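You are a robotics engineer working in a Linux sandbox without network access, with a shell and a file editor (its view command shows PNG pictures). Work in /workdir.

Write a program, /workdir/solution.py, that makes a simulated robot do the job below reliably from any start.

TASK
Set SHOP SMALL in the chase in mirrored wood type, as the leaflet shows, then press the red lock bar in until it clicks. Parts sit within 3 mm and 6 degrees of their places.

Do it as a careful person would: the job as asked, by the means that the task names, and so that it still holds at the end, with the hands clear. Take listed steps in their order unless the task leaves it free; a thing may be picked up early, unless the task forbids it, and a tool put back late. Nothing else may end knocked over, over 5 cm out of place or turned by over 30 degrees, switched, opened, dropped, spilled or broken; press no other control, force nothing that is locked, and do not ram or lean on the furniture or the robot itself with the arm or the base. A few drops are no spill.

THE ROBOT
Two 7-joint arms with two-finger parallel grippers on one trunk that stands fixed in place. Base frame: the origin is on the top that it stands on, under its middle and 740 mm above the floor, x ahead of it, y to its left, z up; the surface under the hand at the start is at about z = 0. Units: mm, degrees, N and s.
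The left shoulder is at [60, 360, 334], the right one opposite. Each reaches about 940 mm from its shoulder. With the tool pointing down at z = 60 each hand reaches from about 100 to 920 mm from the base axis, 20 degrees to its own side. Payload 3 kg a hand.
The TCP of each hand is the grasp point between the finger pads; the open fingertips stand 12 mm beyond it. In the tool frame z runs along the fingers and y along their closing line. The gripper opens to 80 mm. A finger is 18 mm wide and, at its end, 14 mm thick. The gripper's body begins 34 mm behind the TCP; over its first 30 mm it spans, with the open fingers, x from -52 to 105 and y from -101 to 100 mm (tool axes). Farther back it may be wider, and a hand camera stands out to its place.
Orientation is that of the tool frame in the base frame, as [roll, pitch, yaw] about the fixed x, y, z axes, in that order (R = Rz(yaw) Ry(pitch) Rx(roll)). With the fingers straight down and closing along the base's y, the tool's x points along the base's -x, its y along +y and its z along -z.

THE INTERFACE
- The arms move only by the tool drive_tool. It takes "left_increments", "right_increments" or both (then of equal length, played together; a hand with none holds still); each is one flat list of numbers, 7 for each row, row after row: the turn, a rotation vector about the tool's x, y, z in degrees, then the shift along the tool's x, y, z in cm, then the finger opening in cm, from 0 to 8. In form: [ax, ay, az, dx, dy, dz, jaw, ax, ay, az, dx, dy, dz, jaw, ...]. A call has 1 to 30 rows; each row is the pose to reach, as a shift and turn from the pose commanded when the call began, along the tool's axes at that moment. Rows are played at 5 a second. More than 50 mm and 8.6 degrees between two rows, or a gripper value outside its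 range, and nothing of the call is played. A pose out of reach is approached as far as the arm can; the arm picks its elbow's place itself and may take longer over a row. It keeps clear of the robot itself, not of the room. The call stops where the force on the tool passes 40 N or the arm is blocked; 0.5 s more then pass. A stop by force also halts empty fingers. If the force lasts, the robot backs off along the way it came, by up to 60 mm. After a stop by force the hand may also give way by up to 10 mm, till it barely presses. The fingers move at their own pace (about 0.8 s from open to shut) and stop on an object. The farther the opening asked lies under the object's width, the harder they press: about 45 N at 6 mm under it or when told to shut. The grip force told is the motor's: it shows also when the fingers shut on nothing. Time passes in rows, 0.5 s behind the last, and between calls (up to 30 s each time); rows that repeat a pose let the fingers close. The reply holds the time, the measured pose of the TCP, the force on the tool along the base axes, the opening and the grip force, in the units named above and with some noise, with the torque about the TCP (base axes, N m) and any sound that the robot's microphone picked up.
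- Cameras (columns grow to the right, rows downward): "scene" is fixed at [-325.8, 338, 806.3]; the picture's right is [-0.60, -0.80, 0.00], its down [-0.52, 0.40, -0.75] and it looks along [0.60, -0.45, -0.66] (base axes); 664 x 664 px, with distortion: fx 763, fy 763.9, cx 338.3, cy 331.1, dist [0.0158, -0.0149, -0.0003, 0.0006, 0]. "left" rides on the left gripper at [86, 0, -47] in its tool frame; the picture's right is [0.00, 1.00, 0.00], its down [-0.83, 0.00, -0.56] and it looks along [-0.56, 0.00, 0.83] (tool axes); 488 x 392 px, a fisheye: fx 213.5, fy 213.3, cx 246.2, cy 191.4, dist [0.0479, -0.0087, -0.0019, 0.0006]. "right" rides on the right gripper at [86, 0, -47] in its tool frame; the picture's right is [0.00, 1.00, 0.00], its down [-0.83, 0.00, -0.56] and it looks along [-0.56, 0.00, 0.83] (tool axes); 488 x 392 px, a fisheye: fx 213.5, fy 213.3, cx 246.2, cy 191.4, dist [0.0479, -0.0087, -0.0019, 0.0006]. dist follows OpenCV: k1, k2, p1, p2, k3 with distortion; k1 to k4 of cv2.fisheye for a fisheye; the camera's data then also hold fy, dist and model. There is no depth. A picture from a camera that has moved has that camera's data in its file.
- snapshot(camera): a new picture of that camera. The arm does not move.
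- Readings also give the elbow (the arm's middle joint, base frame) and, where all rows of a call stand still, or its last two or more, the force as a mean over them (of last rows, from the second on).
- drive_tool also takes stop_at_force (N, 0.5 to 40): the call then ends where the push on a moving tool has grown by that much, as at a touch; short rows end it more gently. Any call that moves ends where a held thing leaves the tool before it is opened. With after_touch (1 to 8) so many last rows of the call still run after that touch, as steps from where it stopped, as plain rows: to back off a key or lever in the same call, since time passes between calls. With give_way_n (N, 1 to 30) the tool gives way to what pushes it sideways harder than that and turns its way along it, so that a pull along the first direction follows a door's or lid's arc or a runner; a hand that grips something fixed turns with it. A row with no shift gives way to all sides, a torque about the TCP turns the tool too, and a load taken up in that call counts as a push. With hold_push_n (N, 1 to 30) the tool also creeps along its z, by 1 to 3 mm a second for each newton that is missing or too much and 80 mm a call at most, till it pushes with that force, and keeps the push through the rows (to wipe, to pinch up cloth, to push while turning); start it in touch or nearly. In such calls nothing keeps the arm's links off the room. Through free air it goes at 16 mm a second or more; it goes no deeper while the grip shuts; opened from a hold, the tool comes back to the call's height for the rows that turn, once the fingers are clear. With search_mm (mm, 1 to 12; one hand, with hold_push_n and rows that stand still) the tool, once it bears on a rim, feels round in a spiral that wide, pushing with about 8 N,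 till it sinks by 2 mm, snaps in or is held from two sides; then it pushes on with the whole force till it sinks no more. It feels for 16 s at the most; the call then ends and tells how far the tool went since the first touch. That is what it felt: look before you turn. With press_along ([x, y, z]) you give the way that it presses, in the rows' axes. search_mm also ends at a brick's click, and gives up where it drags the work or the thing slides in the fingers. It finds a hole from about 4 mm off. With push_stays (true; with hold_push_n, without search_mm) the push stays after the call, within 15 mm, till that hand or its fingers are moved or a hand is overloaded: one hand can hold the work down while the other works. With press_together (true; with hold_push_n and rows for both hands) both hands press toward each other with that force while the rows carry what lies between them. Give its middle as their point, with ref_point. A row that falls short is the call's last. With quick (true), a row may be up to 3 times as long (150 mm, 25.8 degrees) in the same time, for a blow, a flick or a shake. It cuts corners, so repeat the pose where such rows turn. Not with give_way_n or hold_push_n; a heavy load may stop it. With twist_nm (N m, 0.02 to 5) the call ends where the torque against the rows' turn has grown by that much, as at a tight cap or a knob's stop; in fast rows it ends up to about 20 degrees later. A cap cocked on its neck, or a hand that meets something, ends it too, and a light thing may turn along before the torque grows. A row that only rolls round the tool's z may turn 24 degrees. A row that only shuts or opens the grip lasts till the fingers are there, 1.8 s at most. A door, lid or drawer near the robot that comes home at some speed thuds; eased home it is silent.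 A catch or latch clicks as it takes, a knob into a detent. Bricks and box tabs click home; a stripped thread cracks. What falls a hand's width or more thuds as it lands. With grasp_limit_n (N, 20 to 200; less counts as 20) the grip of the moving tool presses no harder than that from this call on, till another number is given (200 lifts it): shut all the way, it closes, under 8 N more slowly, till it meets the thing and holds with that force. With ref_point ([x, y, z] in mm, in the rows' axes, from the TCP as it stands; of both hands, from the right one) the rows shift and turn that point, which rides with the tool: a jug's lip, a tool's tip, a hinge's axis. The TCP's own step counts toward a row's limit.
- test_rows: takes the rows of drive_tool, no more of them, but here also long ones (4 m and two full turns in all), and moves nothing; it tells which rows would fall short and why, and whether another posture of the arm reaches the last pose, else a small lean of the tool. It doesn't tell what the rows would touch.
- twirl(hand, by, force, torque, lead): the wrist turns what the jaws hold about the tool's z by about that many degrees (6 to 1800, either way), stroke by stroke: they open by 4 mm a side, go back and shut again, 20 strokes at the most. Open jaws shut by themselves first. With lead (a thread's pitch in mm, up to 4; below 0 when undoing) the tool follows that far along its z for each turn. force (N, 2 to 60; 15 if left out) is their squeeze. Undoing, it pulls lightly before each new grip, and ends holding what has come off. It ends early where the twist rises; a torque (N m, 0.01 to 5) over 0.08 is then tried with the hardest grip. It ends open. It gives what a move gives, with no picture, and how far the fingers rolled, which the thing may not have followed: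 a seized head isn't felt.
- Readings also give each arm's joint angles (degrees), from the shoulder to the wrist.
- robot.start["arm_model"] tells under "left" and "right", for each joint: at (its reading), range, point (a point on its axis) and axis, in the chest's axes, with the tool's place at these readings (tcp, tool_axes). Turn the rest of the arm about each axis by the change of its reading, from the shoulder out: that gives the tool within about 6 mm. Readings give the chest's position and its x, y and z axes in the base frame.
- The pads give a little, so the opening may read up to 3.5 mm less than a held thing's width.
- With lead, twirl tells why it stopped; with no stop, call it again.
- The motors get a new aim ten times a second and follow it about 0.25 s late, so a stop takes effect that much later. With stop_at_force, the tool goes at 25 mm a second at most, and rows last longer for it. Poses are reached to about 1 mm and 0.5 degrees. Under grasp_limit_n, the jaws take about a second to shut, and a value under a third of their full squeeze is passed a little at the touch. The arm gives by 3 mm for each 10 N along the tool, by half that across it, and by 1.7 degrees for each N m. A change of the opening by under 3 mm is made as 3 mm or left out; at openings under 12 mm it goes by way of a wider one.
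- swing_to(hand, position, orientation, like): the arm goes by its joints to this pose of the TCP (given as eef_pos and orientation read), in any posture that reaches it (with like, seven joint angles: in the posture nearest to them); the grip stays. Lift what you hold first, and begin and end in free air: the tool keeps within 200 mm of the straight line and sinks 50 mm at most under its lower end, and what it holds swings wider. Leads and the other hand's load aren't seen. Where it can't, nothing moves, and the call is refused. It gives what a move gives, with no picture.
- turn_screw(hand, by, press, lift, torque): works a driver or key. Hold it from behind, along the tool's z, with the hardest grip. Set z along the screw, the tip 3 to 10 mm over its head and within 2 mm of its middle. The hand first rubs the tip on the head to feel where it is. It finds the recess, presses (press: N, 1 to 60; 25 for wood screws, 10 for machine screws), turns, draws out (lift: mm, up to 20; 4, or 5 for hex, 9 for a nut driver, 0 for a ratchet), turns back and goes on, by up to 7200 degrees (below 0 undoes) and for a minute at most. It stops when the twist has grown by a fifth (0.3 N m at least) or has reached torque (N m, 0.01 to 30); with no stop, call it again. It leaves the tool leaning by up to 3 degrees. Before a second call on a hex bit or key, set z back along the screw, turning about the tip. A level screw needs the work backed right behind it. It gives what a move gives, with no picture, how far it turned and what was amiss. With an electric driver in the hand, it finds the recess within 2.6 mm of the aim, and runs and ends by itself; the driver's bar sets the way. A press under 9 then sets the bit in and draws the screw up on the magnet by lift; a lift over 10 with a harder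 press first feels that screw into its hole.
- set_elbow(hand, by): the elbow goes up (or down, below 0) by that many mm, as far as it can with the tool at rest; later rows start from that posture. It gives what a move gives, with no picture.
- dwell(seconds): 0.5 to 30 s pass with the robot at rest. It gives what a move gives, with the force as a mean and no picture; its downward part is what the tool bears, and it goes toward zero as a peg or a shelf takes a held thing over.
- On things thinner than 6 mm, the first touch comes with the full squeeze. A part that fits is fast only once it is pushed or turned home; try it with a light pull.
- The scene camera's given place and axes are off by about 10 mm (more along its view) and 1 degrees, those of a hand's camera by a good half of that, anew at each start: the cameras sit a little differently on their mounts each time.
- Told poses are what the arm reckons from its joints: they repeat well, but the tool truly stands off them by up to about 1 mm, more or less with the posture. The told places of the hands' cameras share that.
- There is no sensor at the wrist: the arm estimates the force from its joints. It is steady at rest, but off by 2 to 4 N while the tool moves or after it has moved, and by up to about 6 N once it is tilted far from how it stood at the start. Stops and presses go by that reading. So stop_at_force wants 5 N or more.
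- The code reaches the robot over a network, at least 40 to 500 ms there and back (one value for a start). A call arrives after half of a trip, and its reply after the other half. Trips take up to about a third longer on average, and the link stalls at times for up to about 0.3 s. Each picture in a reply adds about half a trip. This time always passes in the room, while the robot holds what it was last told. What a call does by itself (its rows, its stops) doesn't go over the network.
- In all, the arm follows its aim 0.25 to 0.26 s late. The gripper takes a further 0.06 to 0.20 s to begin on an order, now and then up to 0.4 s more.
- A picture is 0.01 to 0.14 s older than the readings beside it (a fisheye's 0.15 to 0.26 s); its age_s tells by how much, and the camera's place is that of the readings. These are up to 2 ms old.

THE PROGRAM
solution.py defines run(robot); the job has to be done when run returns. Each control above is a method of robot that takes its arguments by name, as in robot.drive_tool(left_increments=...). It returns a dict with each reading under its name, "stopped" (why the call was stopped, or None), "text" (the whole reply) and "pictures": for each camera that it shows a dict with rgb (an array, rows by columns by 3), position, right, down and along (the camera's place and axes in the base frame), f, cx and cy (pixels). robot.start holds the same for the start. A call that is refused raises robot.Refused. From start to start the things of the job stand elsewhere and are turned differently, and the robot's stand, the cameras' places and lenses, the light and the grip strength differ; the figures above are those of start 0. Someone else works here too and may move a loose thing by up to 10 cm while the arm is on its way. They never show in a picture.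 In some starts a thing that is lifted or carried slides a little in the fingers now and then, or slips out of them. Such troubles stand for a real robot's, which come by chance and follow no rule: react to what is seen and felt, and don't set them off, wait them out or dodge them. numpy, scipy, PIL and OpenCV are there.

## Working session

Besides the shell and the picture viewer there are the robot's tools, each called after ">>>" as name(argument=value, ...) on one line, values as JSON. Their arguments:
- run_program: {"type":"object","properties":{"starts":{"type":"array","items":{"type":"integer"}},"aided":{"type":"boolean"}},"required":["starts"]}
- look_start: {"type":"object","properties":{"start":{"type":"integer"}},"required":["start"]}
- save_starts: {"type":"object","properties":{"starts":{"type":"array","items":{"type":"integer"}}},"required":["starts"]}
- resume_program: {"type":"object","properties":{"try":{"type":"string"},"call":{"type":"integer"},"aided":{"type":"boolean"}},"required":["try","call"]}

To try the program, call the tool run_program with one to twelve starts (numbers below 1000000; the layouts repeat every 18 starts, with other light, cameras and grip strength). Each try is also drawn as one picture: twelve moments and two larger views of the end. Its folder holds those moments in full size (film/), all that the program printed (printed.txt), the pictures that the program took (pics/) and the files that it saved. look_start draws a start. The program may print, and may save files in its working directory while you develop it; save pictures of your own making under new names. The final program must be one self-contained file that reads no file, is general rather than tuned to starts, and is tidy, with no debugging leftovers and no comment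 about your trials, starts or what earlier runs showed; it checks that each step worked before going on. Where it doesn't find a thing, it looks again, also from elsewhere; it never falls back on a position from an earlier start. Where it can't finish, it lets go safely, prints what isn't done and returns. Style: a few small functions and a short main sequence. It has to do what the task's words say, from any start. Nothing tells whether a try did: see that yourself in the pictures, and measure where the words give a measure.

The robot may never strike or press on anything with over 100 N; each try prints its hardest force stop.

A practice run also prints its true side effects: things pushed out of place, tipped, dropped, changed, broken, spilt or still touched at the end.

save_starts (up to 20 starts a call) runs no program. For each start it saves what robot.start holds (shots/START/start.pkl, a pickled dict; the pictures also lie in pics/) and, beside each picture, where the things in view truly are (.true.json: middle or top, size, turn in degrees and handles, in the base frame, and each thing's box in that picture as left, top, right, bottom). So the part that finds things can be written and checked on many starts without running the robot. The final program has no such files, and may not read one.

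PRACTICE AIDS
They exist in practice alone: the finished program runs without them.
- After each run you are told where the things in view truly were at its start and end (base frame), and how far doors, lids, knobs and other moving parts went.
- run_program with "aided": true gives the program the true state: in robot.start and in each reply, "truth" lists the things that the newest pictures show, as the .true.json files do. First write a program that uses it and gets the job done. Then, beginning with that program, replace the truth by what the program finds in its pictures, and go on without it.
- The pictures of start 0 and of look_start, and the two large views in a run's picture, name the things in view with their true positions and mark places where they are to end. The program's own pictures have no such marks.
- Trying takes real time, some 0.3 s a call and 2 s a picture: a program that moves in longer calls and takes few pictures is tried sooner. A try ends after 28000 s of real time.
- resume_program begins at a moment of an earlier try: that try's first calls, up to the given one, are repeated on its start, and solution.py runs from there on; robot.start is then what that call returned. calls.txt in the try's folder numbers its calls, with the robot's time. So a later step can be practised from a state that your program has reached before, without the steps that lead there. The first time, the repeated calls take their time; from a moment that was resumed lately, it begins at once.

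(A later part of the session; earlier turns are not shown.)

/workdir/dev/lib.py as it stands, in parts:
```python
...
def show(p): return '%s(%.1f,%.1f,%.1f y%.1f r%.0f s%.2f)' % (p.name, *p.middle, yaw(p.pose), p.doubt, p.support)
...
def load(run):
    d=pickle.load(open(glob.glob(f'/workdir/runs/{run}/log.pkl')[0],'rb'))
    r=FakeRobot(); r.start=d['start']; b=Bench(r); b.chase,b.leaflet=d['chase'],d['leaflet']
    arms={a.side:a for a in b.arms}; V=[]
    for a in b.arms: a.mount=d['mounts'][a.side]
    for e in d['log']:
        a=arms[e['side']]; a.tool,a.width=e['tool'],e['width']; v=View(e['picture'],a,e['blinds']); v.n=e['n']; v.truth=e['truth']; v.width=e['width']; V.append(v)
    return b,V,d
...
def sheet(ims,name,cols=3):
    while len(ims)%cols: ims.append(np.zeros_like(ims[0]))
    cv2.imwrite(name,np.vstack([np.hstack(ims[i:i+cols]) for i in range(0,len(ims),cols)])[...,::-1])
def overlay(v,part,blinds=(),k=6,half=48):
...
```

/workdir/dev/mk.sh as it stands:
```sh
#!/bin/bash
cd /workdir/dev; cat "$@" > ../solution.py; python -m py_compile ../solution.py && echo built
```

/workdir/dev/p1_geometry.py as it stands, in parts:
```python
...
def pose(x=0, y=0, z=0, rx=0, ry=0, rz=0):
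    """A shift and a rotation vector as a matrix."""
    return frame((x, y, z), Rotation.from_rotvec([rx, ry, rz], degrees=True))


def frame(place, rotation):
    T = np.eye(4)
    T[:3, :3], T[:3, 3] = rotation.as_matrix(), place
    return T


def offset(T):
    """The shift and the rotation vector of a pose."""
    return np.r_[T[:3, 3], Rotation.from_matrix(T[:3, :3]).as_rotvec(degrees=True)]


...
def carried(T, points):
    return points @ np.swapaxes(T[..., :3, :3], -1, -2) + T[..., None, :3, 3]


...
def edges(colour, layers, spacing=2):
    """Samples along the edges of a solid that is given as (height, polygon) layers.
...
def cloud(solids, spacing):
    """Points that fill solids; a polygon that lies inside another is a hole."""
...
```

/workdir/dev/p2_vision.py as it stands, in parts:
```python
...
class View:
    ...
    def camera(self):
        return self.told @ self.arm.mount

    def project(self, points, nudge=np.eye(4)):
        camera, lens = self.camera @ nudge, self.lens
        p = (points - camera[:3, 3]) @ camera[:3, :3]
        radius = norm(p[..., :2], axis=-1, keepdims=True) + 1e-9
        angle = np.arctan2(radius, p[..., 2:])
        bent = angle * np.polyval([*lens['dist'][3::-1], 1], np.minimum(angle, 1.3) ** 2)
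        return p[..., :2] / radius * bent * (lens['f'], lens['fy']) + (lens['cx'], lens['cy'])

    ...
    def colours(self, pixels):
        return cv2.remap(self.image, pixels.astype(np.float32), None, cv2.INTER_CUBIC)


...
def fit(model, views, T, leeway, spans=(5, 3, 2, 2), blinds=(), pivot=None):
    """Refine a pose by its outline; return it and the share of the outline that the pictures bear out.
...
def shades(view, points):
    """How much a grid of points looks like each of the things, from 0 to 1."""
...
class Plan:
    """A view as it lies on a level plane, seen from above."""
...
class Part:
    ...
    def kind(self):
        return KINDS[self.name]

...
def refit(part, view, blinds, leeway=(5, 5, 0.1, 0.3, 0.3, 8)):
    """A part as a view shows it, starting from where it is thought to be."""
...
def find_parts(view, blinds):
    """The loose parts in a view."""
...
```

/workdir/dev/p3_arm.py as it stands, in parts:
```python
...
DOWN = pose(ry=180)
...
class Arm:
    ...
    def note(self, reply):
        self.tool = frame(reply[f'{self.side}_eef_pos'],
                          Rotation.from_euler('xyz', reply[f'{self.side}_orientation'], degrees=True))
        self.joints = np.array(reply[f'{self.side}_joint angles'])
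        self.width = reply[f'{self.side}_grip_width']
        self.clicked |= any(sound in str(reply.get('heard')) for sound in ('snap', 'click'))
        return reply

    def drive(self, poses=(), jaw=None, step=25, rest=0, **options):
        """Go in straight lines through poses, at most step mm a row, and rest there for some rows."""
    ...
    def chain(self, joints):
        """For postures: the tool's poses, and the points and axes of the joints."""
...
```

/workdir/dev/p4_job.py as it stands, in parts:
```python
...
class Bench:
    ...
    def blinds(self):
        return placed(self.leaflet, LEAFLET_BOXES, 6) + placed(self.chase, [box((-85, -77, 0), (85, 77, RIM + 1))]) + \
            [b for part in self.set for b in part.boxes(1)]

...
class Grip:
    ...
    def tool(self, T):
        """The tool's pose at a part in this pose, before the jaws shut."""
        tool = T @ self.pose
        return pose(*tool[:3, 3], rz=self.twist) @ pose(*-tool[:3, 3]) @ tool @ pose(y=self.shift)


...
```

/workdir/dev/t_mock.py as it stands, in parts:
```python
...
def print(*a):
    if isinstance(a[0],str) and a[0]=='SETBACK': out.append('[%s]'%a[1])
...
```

```bash
cd /workdir/runs; cat 021_start1/dbg.txt | cut -c1-200
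```

```text
13 M(455.6,33.7,11.5 y-104.8 r477 s0.94); L(335.1,67.2,11.5 y145.5 r351 s1.00); S(594.4,149.9,11.5 y124.3 r560 s1.00); H(302.2,168.6,11.5 y47.8 r368 s0.99); P(459.1,165.5,11.5 y58.6 r372 s0.94); O(372
#49 take S(245.8,1.3,11.5 y175.1 r182 s0.95) left -1.7 lean 0 0 0 SET
held S [-0.3  0.4 -0.4 -0.  -0.1 -0.1] 0.75
    [-6 -2  3] -> [-6.2 -1.6  3.1] [-0.2, 0.6, 0.7]
    [ 3 -2  3] -> [ 0.4 -2.4  2.5] [-1.1, 1.9, -0.5]
    [ 0.4 -2.  -2. ] -> [ 0.3 -2.2  0.6] [-1.2, 1.7, 3.2]
set S [ 0.1  0.  -0.   0.2] 0.81
#75 take H(302.6,168.5,11.5 y47.7 r248 s0.81) right -1.7 lean 0 0 0 SET
held H [-0.5  0.1 -0.1 -0.1 -0.7  0.8] 0.88
    [-6 -2  3] -> [-6.5 -2.3  2.9] [-0.1, -2.8, 0.0]
    [ 3 -2  3] -> [-1.  -2.4  2.4] [0.0, -0.9, 0.5]
    [-1. -2. -2.] -> [-1.  -1.8  0.5] [-1.1, -2.7, 5.9]
set H [-1.3 -0.2  0.   0.5] 0.61
#96 take O(373.2,241.5,11.5 y104.8 r189 s0.96) right -1.8 lean 0 0 0 SET
held O [-0.3 -0.1 -0.1  0.1 -0.2 -0.3] 0.82
    [-6 -2  3] -> [-5.9 -0.9  2.5] [-0.2, -1.4, 1.1]
    [ 3 -2  3] -> [-0.3 -2.6  2.8] [0.9, -1.5, 0.9]
    [-0.3 -2.  -2. ] -> [-0.4 -1.1  0.2] [-0.7, -1.2, 5.7]
set O [-0.3 -0.2 -0.   0.1] 0.97
#118 take P(459.9,164.4,11.5 y60.2 r202 s0.92) right -1.1 lean 0 0 0 SET
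held P [ 0.4  0.1 -0.4  0.1 -1.9  0.3] 0.76
    [-6 -2  3] -> [-5.9 -2.   3.2] [0.2, -2.6, 0.8]
    [ 3 -2  3] -> [-0.6 -2.1  2.8] [0.0, 0.4, 0.3]
    [-0.6 -2.  -2. ] -> [-0.4 -2.2  1.2] [0.0, -1.9, 0.8]
set P [-0.8 -0.3  0.   0.9] 0.71
#142 take block(235.4,-285.7,9.0 y15.3 r291 s0.70) right 3.0 lean 0 0 0 SET
held block [-1.1  0.1  0.1 -0.   3.9  0.6] 0.83
    [-6 -2 13] -> [-5.6 -2.  12.6] [-0.9, -0.8, 1.4]
    [ 3 -2 13] -> [-0.1 -2.1 13.7] [-0.3, 0.4, 0.2]
    [-0.1 -2.  -2. ] -> [-0.7 -1.7  1.2] [-0.2, 0.8, 0.6]
set block [-0.6 -0.6 -0.   0. ] 0.73
#169 take strip(284.4,-475.8,9.1 y82.2 r244 s0.82) right 3.3 lean 0 0 0 SET
held strip [ 0.   0.3  0.7  0.  -0.3  0. ] 0.86
    [0 0 2] -> [0.1 0.4 2.4] [-2.0, -2.2, 2.5]
    [ 0  0 -2] -> [-0.4 -0.  -0.2] [-0.2, -0.5, 4.6]
set strip [-0.8  0.1  0.   0.4] 0.76
  pushed [-1.3 -0.5 -0.   0.2 -0.1 -0.2] [-3.9, -1.6, 1.3]
set strip [-0.4 -0.  -0.   0.1] 0.97
#206 take S(594.9,149.8,11.5 y123.6 r163 s0.95) left 1.8 lean 23 0 0 LAY [379.3 260.6   0. ]
held S [-0.1  0.3 -0.1  0.   0.1 -0. ] 0.54
#221 take S(378.7,260.9,11.5 y90.6 r176 s0.96) left -1.0 lean 0 0 0 SET
held S [ 0.1  0.2 -0.4  0.  -0.4 -0.2] 0.78
    [-6  0  3] -> [-5.7 -0.3  2.7] [-0.5, 0.1, 1.2]
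    [3 0 3] -> [0.7 0.  2.4] [-1.1, 4.2, 1.1]
    [ 0.7  0.  -2. ] -> [0.7 0.2 0.1] [-0.8, 4.9, 3.6]
set S [ 0.5  0.1 -0.   0.2] 0.81
#240 take M(456.3,33.6,11.6 y-104.8 r235 s0.78) left 2.1 lean 15 0 -12 LAY [379.3 260.6   0. ]
held M [-1.7  0.4  0.4  0.1 -0.2 -0.4] 0.61
#259 take M(379.2,260.8,11.5 y-44.9 r228 s0.86) right -1.5 lean 0 0 0 SET
held M [ 0.1 -0.1 -0.1 -0.1 -0.1  0.1] 0.69
    [-6  0  3] -> [-5.3 -0.1  3.3] [-0.2, -1.2, -0.2]
    [3 0 3] -> [-0.2  0.1  3.1] [0.9, -2.0, 0.1]
    [-0.2  0.  -2. ] -> [-0.5  0.3  0.3] [0.2, -2.5, 0.4]
set M [-0.6 -0.2  0.   0.1] 0.80
#279 take A(230.5,125.9,11.5 y-8.4 r279 s0.73) right -1.7 lean 0 0 0 SET
held A [ 0.4 -0.1  0.3 -0.  -0.1  0.1] 0.69
    [-6  0  3] -> [-5.7  0.4  3.2] [0.8, -2.4, 1.9]
    [3 0 3] -> [-0.2 -0.   3.1] [0.7, -1.2, 1.0]
    [-0.2  0.  -2. ] -> [-0.4  0.2  0.2] [0.4, -2.0, 0.1]
set A [-0.6 -0.4  0.   0.1] 0.66
#301 take L(335.3,65.9,11.5 y144.9 r180 s0.98) right -1.6 lean 0 0 0 SET
held L [-0.2  0.1 -0.9 -0.  -0.3  0.5] 0.91
    [-6  0  3] -> [-6.3  0.1  3.1] [0.9, -2.0, 1.6]
    [3 0 3] -> [0.4 0.5 3.4] [1.0, 0.7, -0.1]
    [ 0.4  0.  -2. ] -> [ 0.4 -0.3  0.8] [0.5, -0.3, 1.4]
set L [-0.1 -0.   0.   0.3] 0.83
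#321 take L(392.8,117.3,11.5 y95.4 r155 s1.00) right -0.6 lean 0 0 0 SET
held L [ 0.3  0.2 -0.5 -0.1 -1.6  0.3] 0.73
    [-6  0 13] -> [-6.1  0.1 12.6] [-0.4, -1.8, 1.6]
    [ 3  0 13] -> [ 1.1  0.  13.4] [-0.1, 0.2, -0.3]
    [ 1.1  0.  -2. ] -> [0.8 0.1 0.4] [0.5, -1.4, 2.9]
set L [ 0.4  0.1 -0.   0. ] 0.37
  pushed [-0.8  0.1  0.8 -0.  -0.2 -0.1] [-4.5, -1.8, -0.1]
  pushed [-1.2 -0.2 -0.5 -0.1 -0.  -0.2] [-4.9, -1.6, 1.4]
  pushed [-1.1  0.5  0.1 -0.2 -0.1 -0.3] [-3.6, -2.6, 0.3]
set S [ 0.3 -0.3 -0.   0.2] 0.81
set M [ 0.1 -0.2 -0.   0.6] 0.99
set A [-1.2 -0.1 -0.   0.1] 0.64
set L [-1.5 -0.1 -0.   0. ] 0.94
set L [-1.5 -0.2 -0.   0.1] 0.70
#362 take bar(179.8,-152.8,10.0 y46.3 r295 s0.91) left 3.3 lean 22 0 0 LAY [321.1 168.9   1.7]
held bar [ 0.2  0.3  0.2 -0.1 -0.7 -0.1] 0.96
#382 take bar(322.3,169.9,18.7 y-135.4 r237 s0.84) right -1.6 lean 4 0 0 SET
held bar [ 0.8  0.7  0.2 -0.2  1.6  0.1] 0.74
    [ 0  0 -2] -> [0.4 0.  1.9] [-0.2, -2.6, 1.9]
set bar [-1.1 -0.1  0.3  1.5] 0.69
pressed 15 2.0690876486812115 [False, False]
   #403 t=670 drive_tool stopped in row 14 (right hand): the force on the tool changed by as much as was asked; the snap
pressed 28 0.8690876486812087 [False, True]
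set S [ 0.3 -0.  -0.   0.4] 0.86
set H [ 0.2 -0.  -0.   0.1] 0.98
set O [ 0.2 -0.1 -0.   0.1] 1.00
set P [-0.1 -0.3  0.   0.4] 0.97
set block [-0.8  0.5  0.   0.1] 0.65
set strip [ 0.5 -0.1 -0.   0.1] 0.94
set S [ 0.2 -0.1  0.   0.1] 0.90
set M [ 0.1 -0.3  0.   0. ] 0.89
set A [-1.2 -0.5 -0.   0.2] 0.72
set L [-1.5 -0.2  0.   0.1] 1.00
set L [-1.6 -0.1  0.   0.5] 0.94
set bar [ 0.1 -0.6  0.1  1.3] 0.79
```

```bash
cd /workdir/runs; cat 021_start2/dbg.txt | cut -c1-400 | tail -30; echo ======; tail -40 021_start4/dbg.txt | cut -c1-200; echo =====; tail -50 021_start5/dbg.txt | cut -c1-200
```

```text
12 A(509.4,10.9,11.5 y171.0 r398 s0.79); P(233.7,31.4,11.5 y144.1 r502 s1.00); L(415.4,60.2,11.5 y176.9 r416 s0.98); M(468.3,137.9,11.5 y-160.9 r371 s0.99); S(489.2,232.3,11.5 y177.1 r342 s1.00); S(426.8,234.9,11.5 y167.2 r352 s1.00); block(477.9,-253.5,9.0 y26.0 r357 s0.95); L(225.0,109.9,11.5 y-141.1 r601 s0.96); H(160.6,195.3,11.5 y101.4 r654 s1.00); O(213.1,326.1,11.5 y37.8 r590 s1.00); strip(
#49 take S(427.1,233.9,11.5 y166.5 r216 s0.90) left -1.7 lean 0 0 0 SET
held S [ 0.3  0.3  2.3 -0.  -1.1 -0.2] 0.76
    [-6 -2  3] -> [-5.6 -2.5  3.1] [1.4, -0.5, 0.5]
    [ 3 -2  3] -> [ 0.4 -1.4  3. ] [1.1, 1.1, -0.7]
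    [ 0.4 -2.  -2. ] -> [ 0.4 -2.1  0.6] [2.5, 2.8, 4.3]
set S [ 0.  -1.   0.   0.4] 0.80
SETBACK the H can't be made out 184
Traceback (most recent call last):
  File "solution.py", line 1247, in run
    job(bench)
    ~~~^^^^^^^
  File "solution.py", line 1196, in job
    set_part(bench, name, slot)
    ~~~~~~~~^^^^^^^^^^^^^^^^^^^
  File "solution.py", line 1119, in set_part
    part, move = line_up(bench, name, bench.chase @ slot)
                 ~~~~~~~^^^^^^^^^^^^^^^^^^^^^^^^^^^^^^^^^
  File "solution.py", line 986, in line_up
    raise Setback(f"the {name} can't be made out")
<run_path>.Setback: the H can't be made out

======
#320 take L(242.6,132.3,11.5 y-87.4 r203 s0.92) right -1.9 lean 0 0 0 SET
held L [ 1.9  0.2 -1.4 -0.1 -2.3  0. ] 0.85
    [-6  0  3] -> [-6.4 -0.   3.2] [-0.6, 0.0, -0.7]
    [3 0 3] -> [0.8 0.1 3.4] [1.6, 4.6, -1.2]
    [ 0.8  0.  -2. ] -> [0.9 0.2 1.9] [0.8, 2.2, -1.3]
set L [-0.4  0.4  0.   0.2] 0.93
   #353 REFUSED swing_to it found no way there; nothing moved
   #354 REFUSED swing_to it found no way there; nothing moved
   #355 REFUSED swing_to it found no way there; nothing moved
   #356 REFUSED swing_to it found no way there; nothing moved
SETBACK the right arm was refused a move: it found no way there; nothing moved 356
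Traceback (most recent call last):
  File "solution.py", line 1247, in run
    job(bench)
    ~~~^^^^^^^
  File "solution.py", line 1200, in job
    set_part(bench, name, slot)
    ~~~~~~~~^^^^^^^^^^^^^^^^^^^
  File "solution.py", line 1119, in set_part
    part, move = line_up(bench, name, bench.chase @ slot)
                 ~~~~~~~^^^^^^^^^^^^^^^^^^^^^^^^^^^^^^^^^
  File "solution.py", line 984, in line_up
    bench.travel(move.arm, move.start)
    ~~~~~~~~~~~~^^^^^^^^^^^^^^^^^^^^^^
  File "solution.py", line 748, in travel
    arm.swing(stop, 50 if load is None else 25)
    ~~~~~~~~~^^^^^^^^^^^^^^^^^^^^^^^^^^^^^^^^^^
  File "solution.py", line 592, in swing
    return self.swing(joints, stride / 2)
           ~~~~~~~~~~^^^^^^^^^^^^^^^^^^^^
  File "solution.py", line 592, in swing
    return self.swing(joints, stride / 2)
           ~~~~~~~~~~^^^^^^^^^^^^^^^^^^^^
  File "solution.py", line 592, in swing
    return self.swing(joints, stride / 2)
           ~~~~~~~~~~^^^^^^^^^^^^^^^^^^^^
  File "solution.py", line 591, in swing
    raise Setback(f'the {self.side} arm was refused a move: {refusal}') from None
<run_path>.Setback: the right arm was refused a move: it found no way there; nothing moved

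=====
held strip [-0.4 -0.   0.5 -0.  -0.2 -0. ] 0.95
    [0 0 2] -> [0.1 0.1 2.8] [-1.5, -0.5, 1.3]
    [ 0  0 -2] -> [ 0.6  0.4 -0.1] [0.7, -1.1, 5.0]
set strip [-0.9  0.2  0.   0.2] 0.81
  pushed [ 1.2 -0.1 -0.  -0.2 -0.1  0. ] [-4.8, -0.9, 0.8]
set strip [ 0.8  0.9 -0.   0.1] 0.85
#209 take S(297.3,438.7,11.5 y35.3 r245 s0.88) left 3.4 lean 0 0 0 SET
held S [ 0.7 -0.2 -0.2 -0.  -0.9  0.2] 0.86
    [-6  0  3] -> [-6.  -0.6  2.3] [-0.9, 0.1, 0.6]
    [3 0 3] -> [0.5 0.4 3.4] [-0.1, 5.0, -1.4]
    [ 0.5  0.  -2. ] -> [0.3 0.3 0.5] [0.9, 3.6, 2.1]
set S [0.  0.  0.  0.6] 0.81
#233 take M(466.1,145.9,11.5 y-22.5 r249 s0.87) left -1.8 lean 0 0 0 SET
held M [-0.6 -0.3 -0.6  0.  -0.1  0. ] 0.74
    [-6  0  3] -> [-6.2  0.1  3. ] [-0.7, 0.2, 1.6]
    [3 0 3] -> [ 0.5 -0.2  3.2] [0.3, -0.1, 1.4]
    [ 0.5  0.  -2. ] -> [ 0.2 -0.   0.3] [-0.2, 0.9, 1.8]
set M [ 0.4 -0.2  0.   0.2] 0.68
#255 take A(239.2,131.9,11.5 y-9.7 r247 s0.78) right -1.8 lean 0 0 0 SET
held A [-0.2  0.  -0.8 -0.  -0.6 -0.2] 0.69
    [-6  0  3] -> [-6.3  0.3  3.4] [-0.1, -0.8, -0.7]
    [3 0 3] -> [-0.7 -0.4  3. ] [0.2, 0.1, -0.6]
    [-0.7  0.  -2. ] -> [-0.9  0.3  0.3] [0.5, 0.1, -0.1]
set A [-0.5 -0.1  0.   0.4] 0.74
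#274 take L(271.9,38.2,11.5 y-0.4 r165 s0.98) right -1.7 lean 0 0 0 SET
held L [ 1.9  0.3 -0.9  0.  -1.9 -0.4] 0.78
    [-6  0  3] -> [-5.5  0.1  2.3] [0.2, -0.2, -0.3]
    [3 0 3] -> [ 0.5 -0.3  3.6] [0.4, 1.3, -1.2]
    [ 0.5  0.  -2. ] -> [ 0.3 -0.1  1.1] [0.8, -0.5, 1.0]
set L [-0.7 -0.1  0.   0.6] 0.90
#303 take L(292.2,124.5,11.5 y164.7 r164 s0.98) right -1.6 lean 0 0 0 SET
   #308 t=496 swing_to stopped (right hand): the held thing left the tool; the commanded pose is now the measured None
SETBACK the right arm didn't arrive: stopped (right hand): the held thing left the tool; the commanded pose is now the measured one 308
SETBACK the L can't be found 394
Traceback (most recent call last):
  File "solution.py", line 1247, in run
    job(bench)
    ~~~^^^^^^^
  File "solution.py", line 1200, in job
    set_part(bench, name, slot)
    ~~~~~~~~^^^^^^^^^^^^^^^^^^^
  File "solution.py", line 1119, in set_part
    part, move = line_up(bench, name, bench.chase @ slot)
                 ~~~~~~~^^^^^^^^^^^^^^^^^^^^^^^^^^^^^^^^^
  File "solution.py", line 978, in line_up
    part = bench.find(name)
  File "solution.py", line 819, in find
    raise Setback(f"the {name} can't be found")
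<run_path>.Setback: the L can't be found
```

```bash
cd /workdir/dev; cat > t_a.py <<'E'
exec(open('lib.py').read())
b,V,d=load('021_start5')
for v in V[-26:]:
    t=[x for x in v.truth or [] if 'letter l' in x['name']]
    print(v.n,v.arm.side,v.tool[:3,3],[(x['centre'],x['yaw'],x['tilt'],x['size'] if 'size' in x else '') for x in t])
for n,k,kw,r in d['calls']:
    if 303<=n<=312: print(n,k,r['t'],r['right_eef_pos'],r['right_grip_width'],r.get('stopped'),r.get('heard'))
print([x for x in V[-1].truth or []][:1])
E
python t_a.py; ls ../runs/021_start5 ../runs/021_start5/film
```

```text
274 right [272.1  37.9  63.8] [([292.0, 124.0, 12.0], 165.0, 0, [20.0, 42.0, 23.0]), ([272.0, 38.0, 12.0], 0.0, 0, [20.0, 42.0, 23.0])]
282 right [346.1  34.5  63.4] [([292.0, 124.0, 12.0], 165.0, 0, [20.0, 42.0, 23.0]), ([346.0, 34.0, 51.0], -90.0, 0, [20.0, 42.0, 23.0])]
290 right [346.4  34.9  69.9] [([292.0, 124.0, 12.0], 165.0, 0, [20.0, 42.0, 23.0]), ([346.0, 35.0, 18.0], -90.0, 0, [20.0, 42.0, 23.0])]
296 left [419.6 250.1 310. ] [([292.0, 124.0, 12.0], 165.0, 0, [20.0, 42.0, 23.0]), ([346.0, 35.0, 18.0], -90.0, 0, [20.0, 42.0, 23.0])]
303 right [293.1 123.6  63.2] [([292.0, 124.0, 12.0], 165.0, 0, [20.0, 42.0, 23.0]), ([346.0, 35.0, 18.0], -90.0, 0, [20.0, 42.0, 23.0])]
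311 right [315.6  97.4  69.6] [([289.0, 111.0, 14.0], -84.0, 90, [20.0, 42.0, 23.0]), ([346.0, 35.0, 18.0], -90.0, 0, [20.0, 42.0, 23.0])]
318 left [420.3 249.9 310.4] [([289.0, 111.0, 14.0], -84.0, 90, [20.0, 42.0, 23.0]), ([346.0, 35.0, 18.0], -90.0, 0, [20.0, 42.0, 23.0])]
322 left [400.  219.8 309.9] [([289.0, 111.0, 14.0], -84.0, 90, [20.0, 42.0, 23.0]), ([346.0, 35.0, 18.0], -90.0, 0, [20.0, 42.0, 23.0])]
326 left [449.9 480.  199.9] [([289.0, 111.0, 14.0], -84.0, 90, [20.0, 42.0, 23.0]), ([346.0, 35.0, 18.0], -90.0, 0, [20.0, 42.0, 23.0])]
330 left [380.1 480.  199.8] [([289.0, 111.0, 14.0], -84.0, 90, [20.0, 42.0, 23.0]), ([346.0, 35.0, 18.0], -90.0, 0, [20.0, 42.0, 23.0])]
334 left [329.9  60.4 200.1] [([289.0, 111.0, 14.0], -84.0, 90, [20.0, 42.0, 23.0]), ([346.0, 35.0, 18.0], -90.0, 0, [20.0, 42.0, 23.0])]
338 left [299.8  60.1 219.6] [([289.0, 111.0, 14.0], -84.0, 90, [20.0, 42.0, 23.0]), ([346.0, 35.0, 18.0], -90.0, 0, [20.0, 42.0, 23.0])]
342 left [400.2 249.6 199.9] [([289.0, 111.0, 14.0], -84.0, 90, [20.0, 42.0, 23.0]), ([346.0, 35.0, 18.0], -90.0, 0, [20.0, 42.0, 23.0])]
346 left [399.8 250.3 200.1] [([289.0, 111.0, 14.0], -84.0, 90, [20.0, 42.0, 23.0]), ([346.0, 35.0, 18.0], -90.0, 0, [20.0, 42.0, 23.0])]
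349 left [639.7 329.9 320. ] [([289.0, 111.0, 14.0], -84.0, 90, [20.0, 42.0, 23.0]), ([346.0, 35.0, 18.0], -90.0, 0, [20.0, 42.0, 23.0])]
353 left [640.  330.3 320. ] [([289.0, 111.0, 14.0], -84.0, 90, [20.0, 42.0, 23.0]), ([346.0, 35.0, 18.0], -90.0, 0, [20.0, 42.0, 23.0])]
359 right [ 419.1 -250.3  310.2] [([289.0, 111.0, 14.0], -84.0, 90, [20.0, 42.0, 23.0]), ([346.0, 35.0, 18.0], -90.0, 0, [20.0, 42.0, 23.0])]
363 right [ 399.9 -220.6  309.9] [([289.0, 111.0, 14.0], -84.0, 90, [20.0, 42.0, 23.0]), ([346.0, 35.0, 18.0], -90.0, 0, [20.0, 42.0, 23.0])]
367 right [ 450.  -480.6  200.3] [([289.0, 111.0, 14.0], -84.0, 90, [20.0, 42.0, 23.0]), ([346.0, 35.0, 18.0], -90.0, 0, [20.0, 42.0, 23.0])]
371 right [ 379.7 -480.5  200. ] [([289.0, 111.0, 14.0], -84.0, 90, [20.0, 42.0, 23.0]), ([346.0, 35.0, 18.0], -90.0, 0, [20.0, 42.0, 23.0])]
375 right [329.5 -60.6 200.2] [([289.0, 111.0, 14.0], -84.0, 90, [20.0, 42.0, 23.0]), ([346.0, 35.0, 18.0], -90.0, 0, [20.0, 42.0, 23.0])]
379 right [299.8 -60.1 220.2] [([289.0, 111.0, 14.0], -84.0, 90, [20.0, 42.0, 23.0]), ([346.0, 35.0, 18.0], -90.0, 0, [20.0, 42.0, 23.0])]
383 right [ 399.7 -250.7  200.1] [([289.0, 111.0, 14.0], -84.0, 90, [20.0, 42.0, 23.0]), ([346.0, 35.0, 18.0], -90.0, 0, [20.0, 42.0, 23.0])]
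387 right [ 399.9 -250.3  199.9] [([289.0, 111.0, 14.0], -84.0, 90, [20.0, 42.0, 23.0]), ([346.0, 35.0, 18.0], -90.0, 0, [20.0, 42.0, 23.0])]
390 right [ 639.8 -330.3  320.2] [([289.0, 111.0, 14.0], -84.0, 90, [20.0, 42.0, 23.0]), ([346.0, 35.0, 18.0], -90.0, 0, [20.0, 42.0, 23.0])]
394 right [ 639.7 -330.3  320.1] [([289.0, 111.0, 14.0], -84.0, 90, [20.0, 42.0, 23.0]), ([346.0, 35.0, 18.0], -90.0, 0, [20.0, 42.0, 23.0])]
304 drive_tool 487.2 [291.9, 123.9, 53.6] 54.0 None None
305 drive_tool 490.4 [292.5, 124.9, 23.6] 54.0 None None
306 drive_tool 492.3 [292.5, 124.9, 23.8] 40.9 None None
307 drive_tool 493.7 [291.8, 124.2, 63.8] 40.9 None None
308 swing_to 495.6 [316.4, 97.3, 63.4] 0.0 stopped (right hand): the held thing left the tool; the commanded pose is now the measured one None
309 drive_tool 496.4 [315.5, 97.3, 69.6] 0.0 None None
310 drive_tool 498.7 [315.6, 97.4, 69.6] 79.8 None None
312 swing_to 501.4 [535.4, -132.7, 230.5] 79.8 None None
[{'name': 'type letter s', 'centre': [347.0, -54.0, 18.0], 'size': [24.0, 42.0, 23.0], 'yaw': 90.0, 'tilt': 0, 'foot_top_z': [6.0, 29.0]}]
../runs/021_start5:
calls.txt
dbg.txt
film
film.png
log.pkl
pics
printed.txt
solution.py

../runs/021_start5/film:
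00_0s.png
01_24s.png
02_50s.png
03_96s.png
04_122s.png
05_155s.png
06_193s.png
07_243s.png
08_303s.png
09_424s.png
10_523s.png
11_644s.png
```

```bash
cd /workdir/dev; cat > t_b.py <<'E'
exec(open('lib.py').read())
b,V,d=load('021_start2')
for v in V[-9:]:
    P=[p for p in find_parts(v,b.blinds()) if p.name=='H']
    print(v.n,v.arm.side,v.tool[:3,3],offset(v.tool@DOWN)[3:],[show(p) for p in P])
b,V,d=load('021_start4')
for n,k,kw,r in d['calls'][-8:]:
    print(n,k,r['t'],r['right_eef_pos'],r['right_joint angles'],r['left_joint angles'],kw.get('like'))
E
python t_b.py
```

```text
142 left [419.8 250.1 310.4] [ 0.  -0.1  0.1] []
146 left [400.1 220.  309.6] [   0.2    0.2 -179.9] ['H(160.4,195.5,11.5 y101.5 r655 s1.00)']
152 left [160.3 195.4  63.4] [ -0.1  -0.2 101.4] []
158 left [420.3 249.9 310.1] [-0.1 -0.2 -0. ] []
162 left [399.4 219.9 310.4] [  -0.     0.2 -180. ] ['H(160.3,195.6,11.5 y101.7 r655 s1.00)']
168 left [160.3 196.   63.6] [  0.1   0.1 101.7] []
174 left [420.2 250.  310. ] [-0.2  0.  -0.1] []
178 left [399.8 220.  309.7] [   0.2    0.  -179.9] ['H(160.6,195.3,11.5 y102.1 r655 s1.00)']
184 left [160.6 195.5  63.5] [  0.1  -0.2 102.1] []
348 drive_tool 627.4 [313.5, -612.5, 515.4] [-45.8, -35.1, 0.7, 125.1, 0.4, 90.0, -45.2] [-19.1, -11.4, 2.0, 153.6, 0.8, 37.5, -17.8] None
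350 swing_to 629.6 [313.7, -612.4, 515.4] [-45.8, -35.1, 0.7, 125.1, 0.4, 90.0, -45.2] [-32.3, -23.3, 1.2, 139.3, 0.7, 63.8, -31.5] [-32.05, -23.200000000000003, 1.0, 139.3, 0.4, 63.75, -31.4]
351 swing_to 631.2 [313.6, -612.5, 515.4] [-45.8, -35.1, 0.7, 125.1, 0.4, 90.0, -45.2] [-45.8, -35.3, 0.4, 125.2, 0.5, 89.7, -45.5] [-45.0, -35.0, 0.0, 125.0, 0.0, 90.0, -45.0]
352 swing_to 634.1 [561.7, -421.8, 433.9] [-7.9, -10.3, 0.8, 115.2, 0.1, 75.0, -16.5] [-45.8, -35.0, 0.5, 124.9, 0.4, 90.1, -45.4] [-7.585541941189177, -10.115591703954674, 0.5998614922818887, 115.00034432046087, 0.15825364832703803, 74.98078891144027, -16.342569902529423]
353 swing_to 636.9 [593.3, -37.5, 291.4] [29.6, 14.9, 1.7, 105.0, -0.5, 60.1, 12.8] [-45.8, -35.0, 0.5, 124.9, 0.4, 90.1, -45.4] [30.728916117621644, 14.968816592090654, 0.5997229845637773, 104.90068864092174, -0.18349270334592394, 60.06157782288054, 12.614860194941151]
354 swing_to 639.2 [482.4, 149.8, 202.5] [48.6, 27.4, 2.0, 99.9, -1.1, 52.7, 27.4] [-45.8, -35.0, 0.5, 124.9, 0.4, 90.1, -45.4] [49.32168708821624, 27.476612444067996, 1.149792238422833, 99.90051648069131, -0.512619527509443, 52.6211833671604, 27.18614514620586]
355 swing_to 640.6 [398.2, 225.3, 154.6] [59.1, 33.7, 1.0, 97.3, -0.6, 49.1, 34.5] [-45.8, -35.0, 0.4, 124.9, 0.4, 90.1, -45.3] [58.82168708821624, 33.726612444067996, 1.299792238422833, 97.35051648069131, -0.812619527509443, 48.9211833671604, 34.48614514620586]
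356 swing_to 641.9 [351.2, 255.8, 130.0] [64.3, 36.8, 0.4, 96.1, -0.2, 47.1, 37.9] [-45.7, -35.0, 0.5, 124.9, 0.4, 90.1, -45.4] [64.07168708821624, 36.876612444067995, 0.799792238422833, 96.0505164806913, -0.562619527509443, 47.1211833671604, 38.03614514620586]
```

```bash
cd /workdir/dev; cat > t_a.py <<'E'
exec(open('lib.py').read())
b,V,d=load('021_start5')
ims=[]
for v in V:
    if v.n in (311,334,338,375,379,346):
        c=v.project(np.array([[289,111,14.]]))[0].astype(int); h=40; x0,y0=np.clip(c-h,0,(488-2*h,392-2*h))
        ims.append(cv2.resize(v.lens['rgb'][y0:y0+2*h,x0:x0+2*h],None,fx=4,fy=4,interpolation=cv2.INTER_CUBIC))
b,V,d=load('021_start2')
ims+= [cv2.resize(V[-1].lens['rgb'][:,48:440],(320,320)),cv2.resize(V[-2].lens['rgb'][:,48:440],(320,320))]
sheet(ims,'/tmp/a.png',4)
print(V[-1].truth)
E
python t_a.py
```

```text
[{'name': 'type letter s', 'centre': [489.0, 232.0, 12.0], 'size': [24.0, 42.0, 23.0], 'yaw': -3.0, 'tilt': 0, 'foot_top_z': [0.0, 23.0]}, {'name': 'type letter h', 'centre': [161.0, 194.0, 12.0], 'size': [28.0, 42.0, 23.0], 'yaw': 102.0, 'tilt': 0, 'foot_top_z': [0.0, 23.0]}, {'name': 'type letter o', 'centre': [213.0, 325.0, 12.0], 'size': [26.0, 42.0, 23.0], 'yaw': 37.0, 'tilt': 0, 'foot_top_z': [0.0, 23.0]}, {'name': 'type letter p', 'centre': [233.0, 30.0, 12.0], 'size': [22.0, 42.0, 23.0], 'yaw': 144.0, 'tilt': 0, 'foot_top_z': [0.0, 23.0]}, {'name': 'type letter s', 'centre': [416.0, -153.0, 18.0], 'size': [24.0, 42.0, 23.0], 'yaw': 89.0, 'tilt': 0, 'foot_top_z': [6.0, 29.0]}, {'name': 'type letter m', 'centre': [468.0, 137.0, 12.0], 'size': [35.0, 42.0, 23.0], 'yaw': -161.0, 'tilt': 0, 'foot_top_z': [0.0, 23.0]}, {'name': 'type letter a', 'centre': [509.0, 11.0, 12.0], 'size': [31.0, 42.0, 23.0], 'yaw': 171.0, 'tilt': 0, 'foot_top_z':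 [0.0, 23.0]}, {'name': 'type letter l', 'centre': [416.0, 59.0, 12.0], 'size': [20.0, 42.0, 23.0], 'yaw': 177.0, 'tilt': 0, 'foot_top_z': [0.0, 23.0]}, {'name': 'type letter l', 'centre': [225.0, 109.0, 12.0], 'size': [20.0, 42.0, 23.0], 'yaw': -141.0, 'tilt': 0, 'foot_top_z': [0.0, 23.0]}, {'name': 'spacing block', 'centre': [478.0, -252.0, 9.0], 'size': [30.0, 42.0, 18.0], 'yaw': -154.0, 'tilt': 0, 'foot_top_z': [0.0, 18.0]}, {'name': 'lock bar', 'centre': [185.0, -166.0, 10.0], 'size': [130.0, 20.0, 36.0], 'yaw': -14.0, 'tilt': 90, 'foot_top_z': [0.0, 20.0]}]
```

View /tmp/a.png

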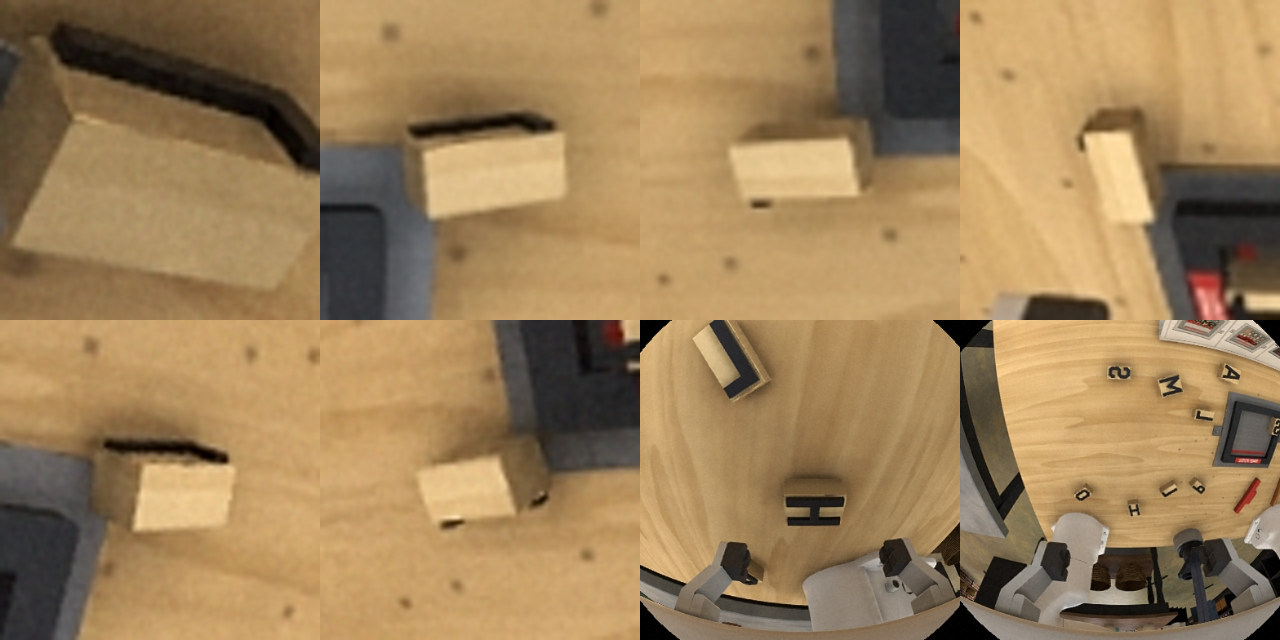

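```bash
cd /workdir/dev; cat > t_b.py <<'E'
exec(open('lib.py').read())
b,V,d=load('021_start2')
v=V[-1]
plan = Plan(v, 20, 1.5, min(520, 1.7 * v.camera[2, 3]), b.blinds())
count, labels, stats, _ = cv2.connectedComponentsWithStats(np.uint8(plan.shades['black'] > 0.5))
for i in range(1,count):
    mask = cv2.dilate(np.uint8(labels == i), np.ones((5, 5))) > 0
    around = cv2.dilate(np.uint8(mask), np.ones((13, 13))) > mask
    if stats[i,4]>30: print(stats[i,4]*2.25,plan.points[mask].mean(0),plan.seen[mask].mean(),plan.shades['bench'][around].mean())
print(show(refit(Part('H',pose(160.6,195.3,rz=102)),v,[])))
p=v.project(np.array([[160.6,195.3,23]]))[0].astype(int); print(v.image[p[1],p[0]],v.lens['rgb'][p[1],p[0]], np.median(v.lens['rgb'][150:200,200:280],axis=(0,1)))
b,V,d=load('021_start4')
a=b.arms[1]
print(a.chain(np.array([[69.3,40,0.8,94.8,-.5,45.3,41.6]]))[0][0])
for v in V[-4:]:
    print(v.n,v.arm.side,v.tool[:3,3],[show(p) for p in find_parts(v,b.blinds())])
print(a.low,a.high)
E
python t_b.py; head -1 ../runs/021_start4/dbg.txt; grep -n "take" ../runs/021_start4/dbg.txt
```

```text
324.0 [220.1 110.2  20. ] 0.9416666666666667 0.7773584905660378
517.5 [159.6 196.8  20. ] 1.0 0.9989082969432315
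H(160.3,194.6,11.5 y101.6 r460 s0.29)
[0.2 0.2 0.3] [31 30 30] [139. 108.  69.]
[[ -0.9  -0.5  -0.  293.9]
 [ -0.5   0.9  -0.  283.4]
 [  0.    0.   -1.  103.9]
 [  0.    0.    0.    1. ]]
335 right [295.8 -17.1  69.1] []
341 left [419.9 250.2 310.7] []
345 left [399.8 220.6 310. ] []
349 left [449.7 480.3 200.4] ['L(379.1,361.8,11.5 y-151.7 r300 s1.00)']
[-160.  -95. -160.   10. -160.  -29. -205.] [160.  95. 160. 170. 160. 175. 115.]
12 P(440.5,185.0,11.5 y-139.7 r347 s1.00); S(314.0,244.0,11.5 y86.8 r360 s0.96); O(211.4,-34.1,11.5 y163.6 r320 s0.99); M(210.0,61.4,11.5 y-24.5 r255 s0.93); S(88.5,73.2,11.5 y99.0 r861 s0.98); A(252.9,332.3,11.5 y140.8 r620 s0.79); strip(190.7,-202.3,9.2 y81.7 r599 s0.99); H(386.4,72.9,11.5 y58.2 r248 s1.00); block(247.1,-438.4,9.0 y-176.1 r538 s0.85); bar(438.7,-284.5,10.0 y105.1 r377 s0.97); L(242.8,133.0,11.5 y-87.5 r437 s1.00); A(368.2,50.4,11.5 y-104.1 r523 s0.52)
2:#53 take S(88.2,71.8,11.5 y98.1 r277 s0.86) right 3.3 lean 23 -30 0 LAY [330.8 159.7   0. ]
4:#68 take S(382.1,234.4,11.5 y88.5 r224 s0.86) right -1.7 lean 0 0 0 SET
10:#89 take H(385.2,73.1,11.5 y58.2 r191 s0.94) right -1.7 lean 0 0 0 SET
16:#108 take O(210.3,-34.2,11.5 y163.1 r180 s0.97) right -1.4 lean 0 0 0 SET
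22:#129 take P(439.6,184.2,11.5 y-139.8 r204 s0.89) right -0.4 lean 8 0 0 LAY [330.9 249.7   0. ]
24:#142 take P(330.6,250.2,11.5 y-133.3 r265 s0.76) right -1.8 lean 0 0 0 SET
30:#165 take block(246.0,-439.1,9.0 y4.5 r305 s0.67) right 3.6 lean 0 0 0 SET
36:#195 take strip(192.3,-203.5,9.2 y81.8 r184 s0.95) left -1.4 lean 0 0 0 SET
43:#234 take S(85.6,73.1,11.5 y98.6 r337 s0.71) right 3.4 lean 23 30 0 LAY [330.7 129.7   0. ]
45:#248 take S(331.1,130.7,11.5 y136.4 r184 s0.96) right -1.3 lean 0 0 0 SET
51:#267 take M(209.3,60.9,11.5 y-24.9 r233 s0.84) right -1.6 lean 0 0 0 SET
58:#292 take A(253.0,330.8,11.5 y139.5 r271 s0.73) left 4.4 lean 0 0 0 SET
64:#320 take L(242.6,132.3,11.5 y-87.4 r203 s0.92) right -1.9 lean 0 0 0 SET
```

```bash
cd /workdir/dev; cat > t_b.py <<'E'
exec(open('lib.py').read())
b,V,d=load('021_start2')
v=V[-1]
p=refit(Part('H',pose(160.6,195.3,rz=102)),v,[])
print(fit(p.edges(v),[v],p.pose,(5,5,.1,.3,.3,8))[1])
points = carried(p.pose, p.kind.cloud[::7]); print(shades(v,points[None])['black'].mean(), v.colours(v.project(points[None])).mean((0,1)))
sheet([overlay(v,p)],'/tmp/a.png',1)
print(offset(d['mounts']['left']),offset(d['mounts']['right']))
print(v.lens['rgb'][50,50]/v.image[50,50])
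E
python t_b.py; sed -n 2,9p ../runs/021_start4/dbg.txt;  sed -n 43,46p ../runs/021_start4/dbg.txt
```

```text
0.8902439024390244
0.2809125720269326 [0.2 0.1 0.2]
[-7.8 -2.9  2.6  0.8  0.1  0.3] [-1.4  2.1 17.5  0.1  0.   0.5]
[171. 139.  91.]
#53 take S(88.2,71.8,11.5 y98.1 r277 s0.86) right 3.3 lean 23 -30 0 LAY [330.8 159.7   0. ]
SETBACK the S wasn't gripped 58
#68 take S(382.1,234.4,11.5 y88.5 r224 s0.86) right -1.7 lean 0 0 0 SET
held S [ 0.4  0.4 -1.1 -0.1 -1.3  0.3] 0.72
    [-6 -2  3] -> [-6.2 -2.2  3.1] [0.4, 1.5, -0.5]
    [ 3 -2  3] -> [-0.5 -2.   3.5] [-1.1, 0.7, -1.0]
    [-0.5 -2.  -2. ] -> [-0.7 -1.8  0.7] [0.2, 0.6, 1.2]
set S [-0.4 -0.1 -0.   0.2] 0.81
#234 take S(85.6,73.1,11.5 y98.6 r337 s0.71) right 3.4 lean 23 30 0 LAY [330.7 129.7   0. ]
held S [-0.3 -0.1  0.7  0.   2.1 -0.1] 0.37
#248 take S(331.1,130.7,11.5 y136.4 r184 s0.96) right -1.3 lean 0 0 0 SET
held S [ 0.   0.  -0.5  0.  -1.2 -0.3] 0.63
```

View /tmp/a.png

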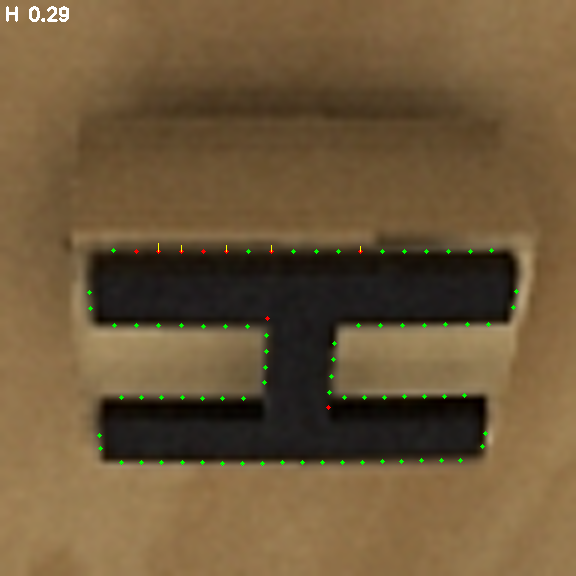

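```bash
cd /workdir/dev; cat > x_probe.py <<'E'
def run(robot):
    np.set_printoptions(suppress=True, precision=1, linewidth=170)
    print(robot.start.keys())
    T0=frame(robot.start['right_eef_pos'],Rotation.from_euler('xyz',robot.start['right_orientation'],degrees=True))
    for p in [(294,283,104),(320,270,117),(379,362,64),(330,320,130),(250,250,130),(294,283,200)]:
        T=T0.copy(); T[:3,3]=p
        o=offset(inv(T0)@T)
        r=robot.test_rows(right_increments=[*map(float,o[3:]),*map(float,o[:3]/10),8.0])
        print(p,r['text'][:500])
E
./mk.sh p1_geometry.py x_probe.py
```

```text
built
```

>>> resume_program(try="021_start4", call=356, aided=true)

```text
start 4: the program ran to its end; ended at 643 s after 6 calls; force stops 0; side effects: none; picture: runs/022_start4/film.png
truly, at the start (base frame, mm): type letter s middle [88.0, 73.0, 12.0], turned 98.0 degrees; type letter h middle [386.0, 73.0, 12.0], turned 58.0 degrees; type letter o middle [211.0, -34.0, 12.0], turned 163.0 degrees; type letter p middle [440.0, 185.0, 12.0], turned -140.0 degrees; type letter s middle [314.0, 244.0, 12.0], turned 87.0 degrees; type letter m middle [210.0, 62.0, 12.0], turned -25.0 degrees; type letter a middle [252.0, 331.0, 12.0], turned 140.0 degrees; type letter l middle [379.0, 362.0, 12.0], turned -152.0 degrees; type letter l middle [243.0, 133.0, 12.0], turned -87.0 degrees; spacing block middle [247.0, -439.0, 9.0], turned 4.0 degrees; spacing strip middle [192.0, -203.0, 9.0], turned -98.0 degrees; lock bar middle [439.0, -285.0, 10.0], turned 105.0 degrees; type setting leaflet middle [596.0, -9.0, 133.0], turned -91.0 degrees
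truly, at the end (base frame, mm): type letter h middle [366.0, -78.0, 18.0], turned 90.0 degrees; type letter p middle [366.0, -27.0, 18.0], turned -90.0 degrees; type letter s middle [366.0, -104.0, 18.0], turned 90.0 degrees; type letter l middle [379.0, 362.0, 12.0], turned -152.0 degrees; spacing block middle [366.0, -1.0, 15.0], turned -90.0 degrees; spacing strip middle [340.0, -51.0, 15.0], turned -90.0 degrees; lock bar middle [439.0, -285.0, 10.0], turned 105.0 degrees; type setting leaflet middle [596.0, -9.0, 133.0], turned -91.0 degrees
dict_keys(['stopped', 'text', 't', 'left_eef_pos', 'left_orientation', 'left_contact_force', 'left_ft_torque', 'left_grip_width', 'left_grip_force', 'left_joint angles', 'left_elbow', 'right_eef_pos', 'right_orientation', 'right_contact_force', 'right_ft_torque', 'right_grip_width', 'right_grip_force', 'right_joint angles', 'right_elbow', 'chest position', 'chest axes', 'truth', 'pictures', 'arm_model'])
(294, 283, 104) every row is in reach
(320, 270, 117) every row is in reach
(379, 362, 64) every row is in reach
(330, 320, 130) every row is in reach
(250, 250, 130) every row is in reach
(294, 283, 200) every row is in reach
```

```bash
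cd /workdir/dev; cat > x_probe.py <<'E'
def run(robot):
    np.set_printoptions(suppress=True, precision=1, linewidth=170)
    import pickle
    st=pickle.load(open('/workdir/runs/021_start4/log.pkl','rb'))['start'] if False else robot.start
    arm=Arm(robot,'right')
    def sw(j):
        T=arm.chain(np.array([j],float))[0][0]
        try:
            arm.note(robot.swing_to(hand='right',position=T[:3,3].tolist(),orientation=Rotation.from_matrix(T[:3,:3]).as_euler('xyz',degrees=True).tolist(),like=list(map(float,j)))); print('swung',arm.joints,arm.tool[:3,3])
        except robot.Refused as e: print('refused',j,T[:3,3],e)
        return T
    print(arm.joints,arm.tool[:3,3])
    sw([66,37.5,.8,95.5,-.5,46.5,39]); sw([68,38,.8,95.5,-.5,46.5,39])
    T=sw([69.3,40,.8,94.8,-.5,45.3,41.6])
    r=arm.drive([T]); print(arm.joints,arm.tool[:3,3],r['stopped'])
    sw([69.3,38,.8,94.8,-.5,45.3,41.6])
    sw([50,27,.8,100,-.5,52,27])
E
./mk.sh p1_geometry.py p2_vision.py p3_arm.py x_probe.py
```

```text
built
```

>>> resume_program(try="021_start4", call=356, aided=true)

```text
start 4: the program ran to its end; ended at 646 s after 6 calls; force stops 0; side effects: none; picture: runs/023_start4/film.png
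truly, at the start (base frame, mm): type letter s middle [88.0, 73.0, 12.0], turned 98.0 degrees; type letter h middle [386.0, 73.0, 12.0], turned 58.0 degrees; type letter o middle [211.0, -34.0, 12.0], turned 163.0 degrees; type letter p middle [440.0, 185.0, 12.0], turned -140.0 degrees; type letter s middle [314.0, 244.0, 12.0], turned 87.0 degrees; type letter m middle [210.0, 62.0, 12.0], turned -25.0 degrees; type letter a middle [252.0, 331.0, 12.0], turned 140.0 degrees; type letter l middle [379.0, 362.0, 12.0], turned -152.0 degrees; type letter l middle [243.0, 133.0, 12.0], turned -87.0 degrees; spacing block middle [247.0, -439.0, 9.0], turned 4.0 degrees; spacing strip middle [192.0, -203.0, 9.0], turned -98.0 degrees; lock bar middle [439.0, -285.0, 10.0], turned 105.0 degrees; type setting leaflet middle [596.0, -9.0, 133.0], turned -91.0 degrees
truly, at the end (base frame, mm): type letter s middle [295.0, -104.0, 18.0], turned 90.0 degrees; type letter h middle [366.0, -78.0, 18.0], turned 90.0 degrees; type letter o middle [366.0, -51.0, 18.0], turned 90.0 degrees; type letter p middle [366.0, -27.0, 18.0], turned -90.0 degrees; type letter s middle [366.0, -104.0, 18.0], turned 90.0 degrees; type letter m middle [296.0, -74.0, 18.0], turned -90.0 degrees; type letter a middle [296.0, -41.0, 18.0], turned -90.0 degrees; type letter l middle [379.0, 362.0, 12.0], turned -152.0 degrees; type letter l middle [297.0, -15.0, 18.0], turned -90.0 degrees; spacing block middle [366.0, -1.0, 15.0], turned -90.0 degrees; spacing strip middle [340.0, -51.0, 15.0], turned -90.0 degrees; lock bar middle [439.0, -285.0, 10.0], turned 105.0 degrees; type setting leaflet middle [596.0, -9.0, 133.0], turned -91.0 degrees
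[64.5 36.9  0.3 96.1 -0.4 47.2 38.1] [350.2 255.5 129.3]
swung [65.7 37.6  1.  95.2 -0.6 46.9 39. ] [331.7 268.8 126.4]
refused [68, 38, 0.8, 95.5, -0.5, 46.5, 39] [307.8 276.3 120.8] it found no way there; nothing moved
refused [69.3, 40, 0.8, 94.8, -0.5, 45.3, 41.6] [293.9 283.4 103.9] it found no way there; nothing moved
[ 57.2  40.9  14.8  95.  -13.6  45.6  49.3] [293.7 283.2 104.3] None
refused [69.3, 38, 0.8, 94.8, -0.5, 45.3, 41.6] [296.6 290.5 128. ] it found no way there; nothing moved
swung [ 49.   26.8   1.7 100.4  -0.7  51.5  27.1] [482.1 153.  207.3]
```

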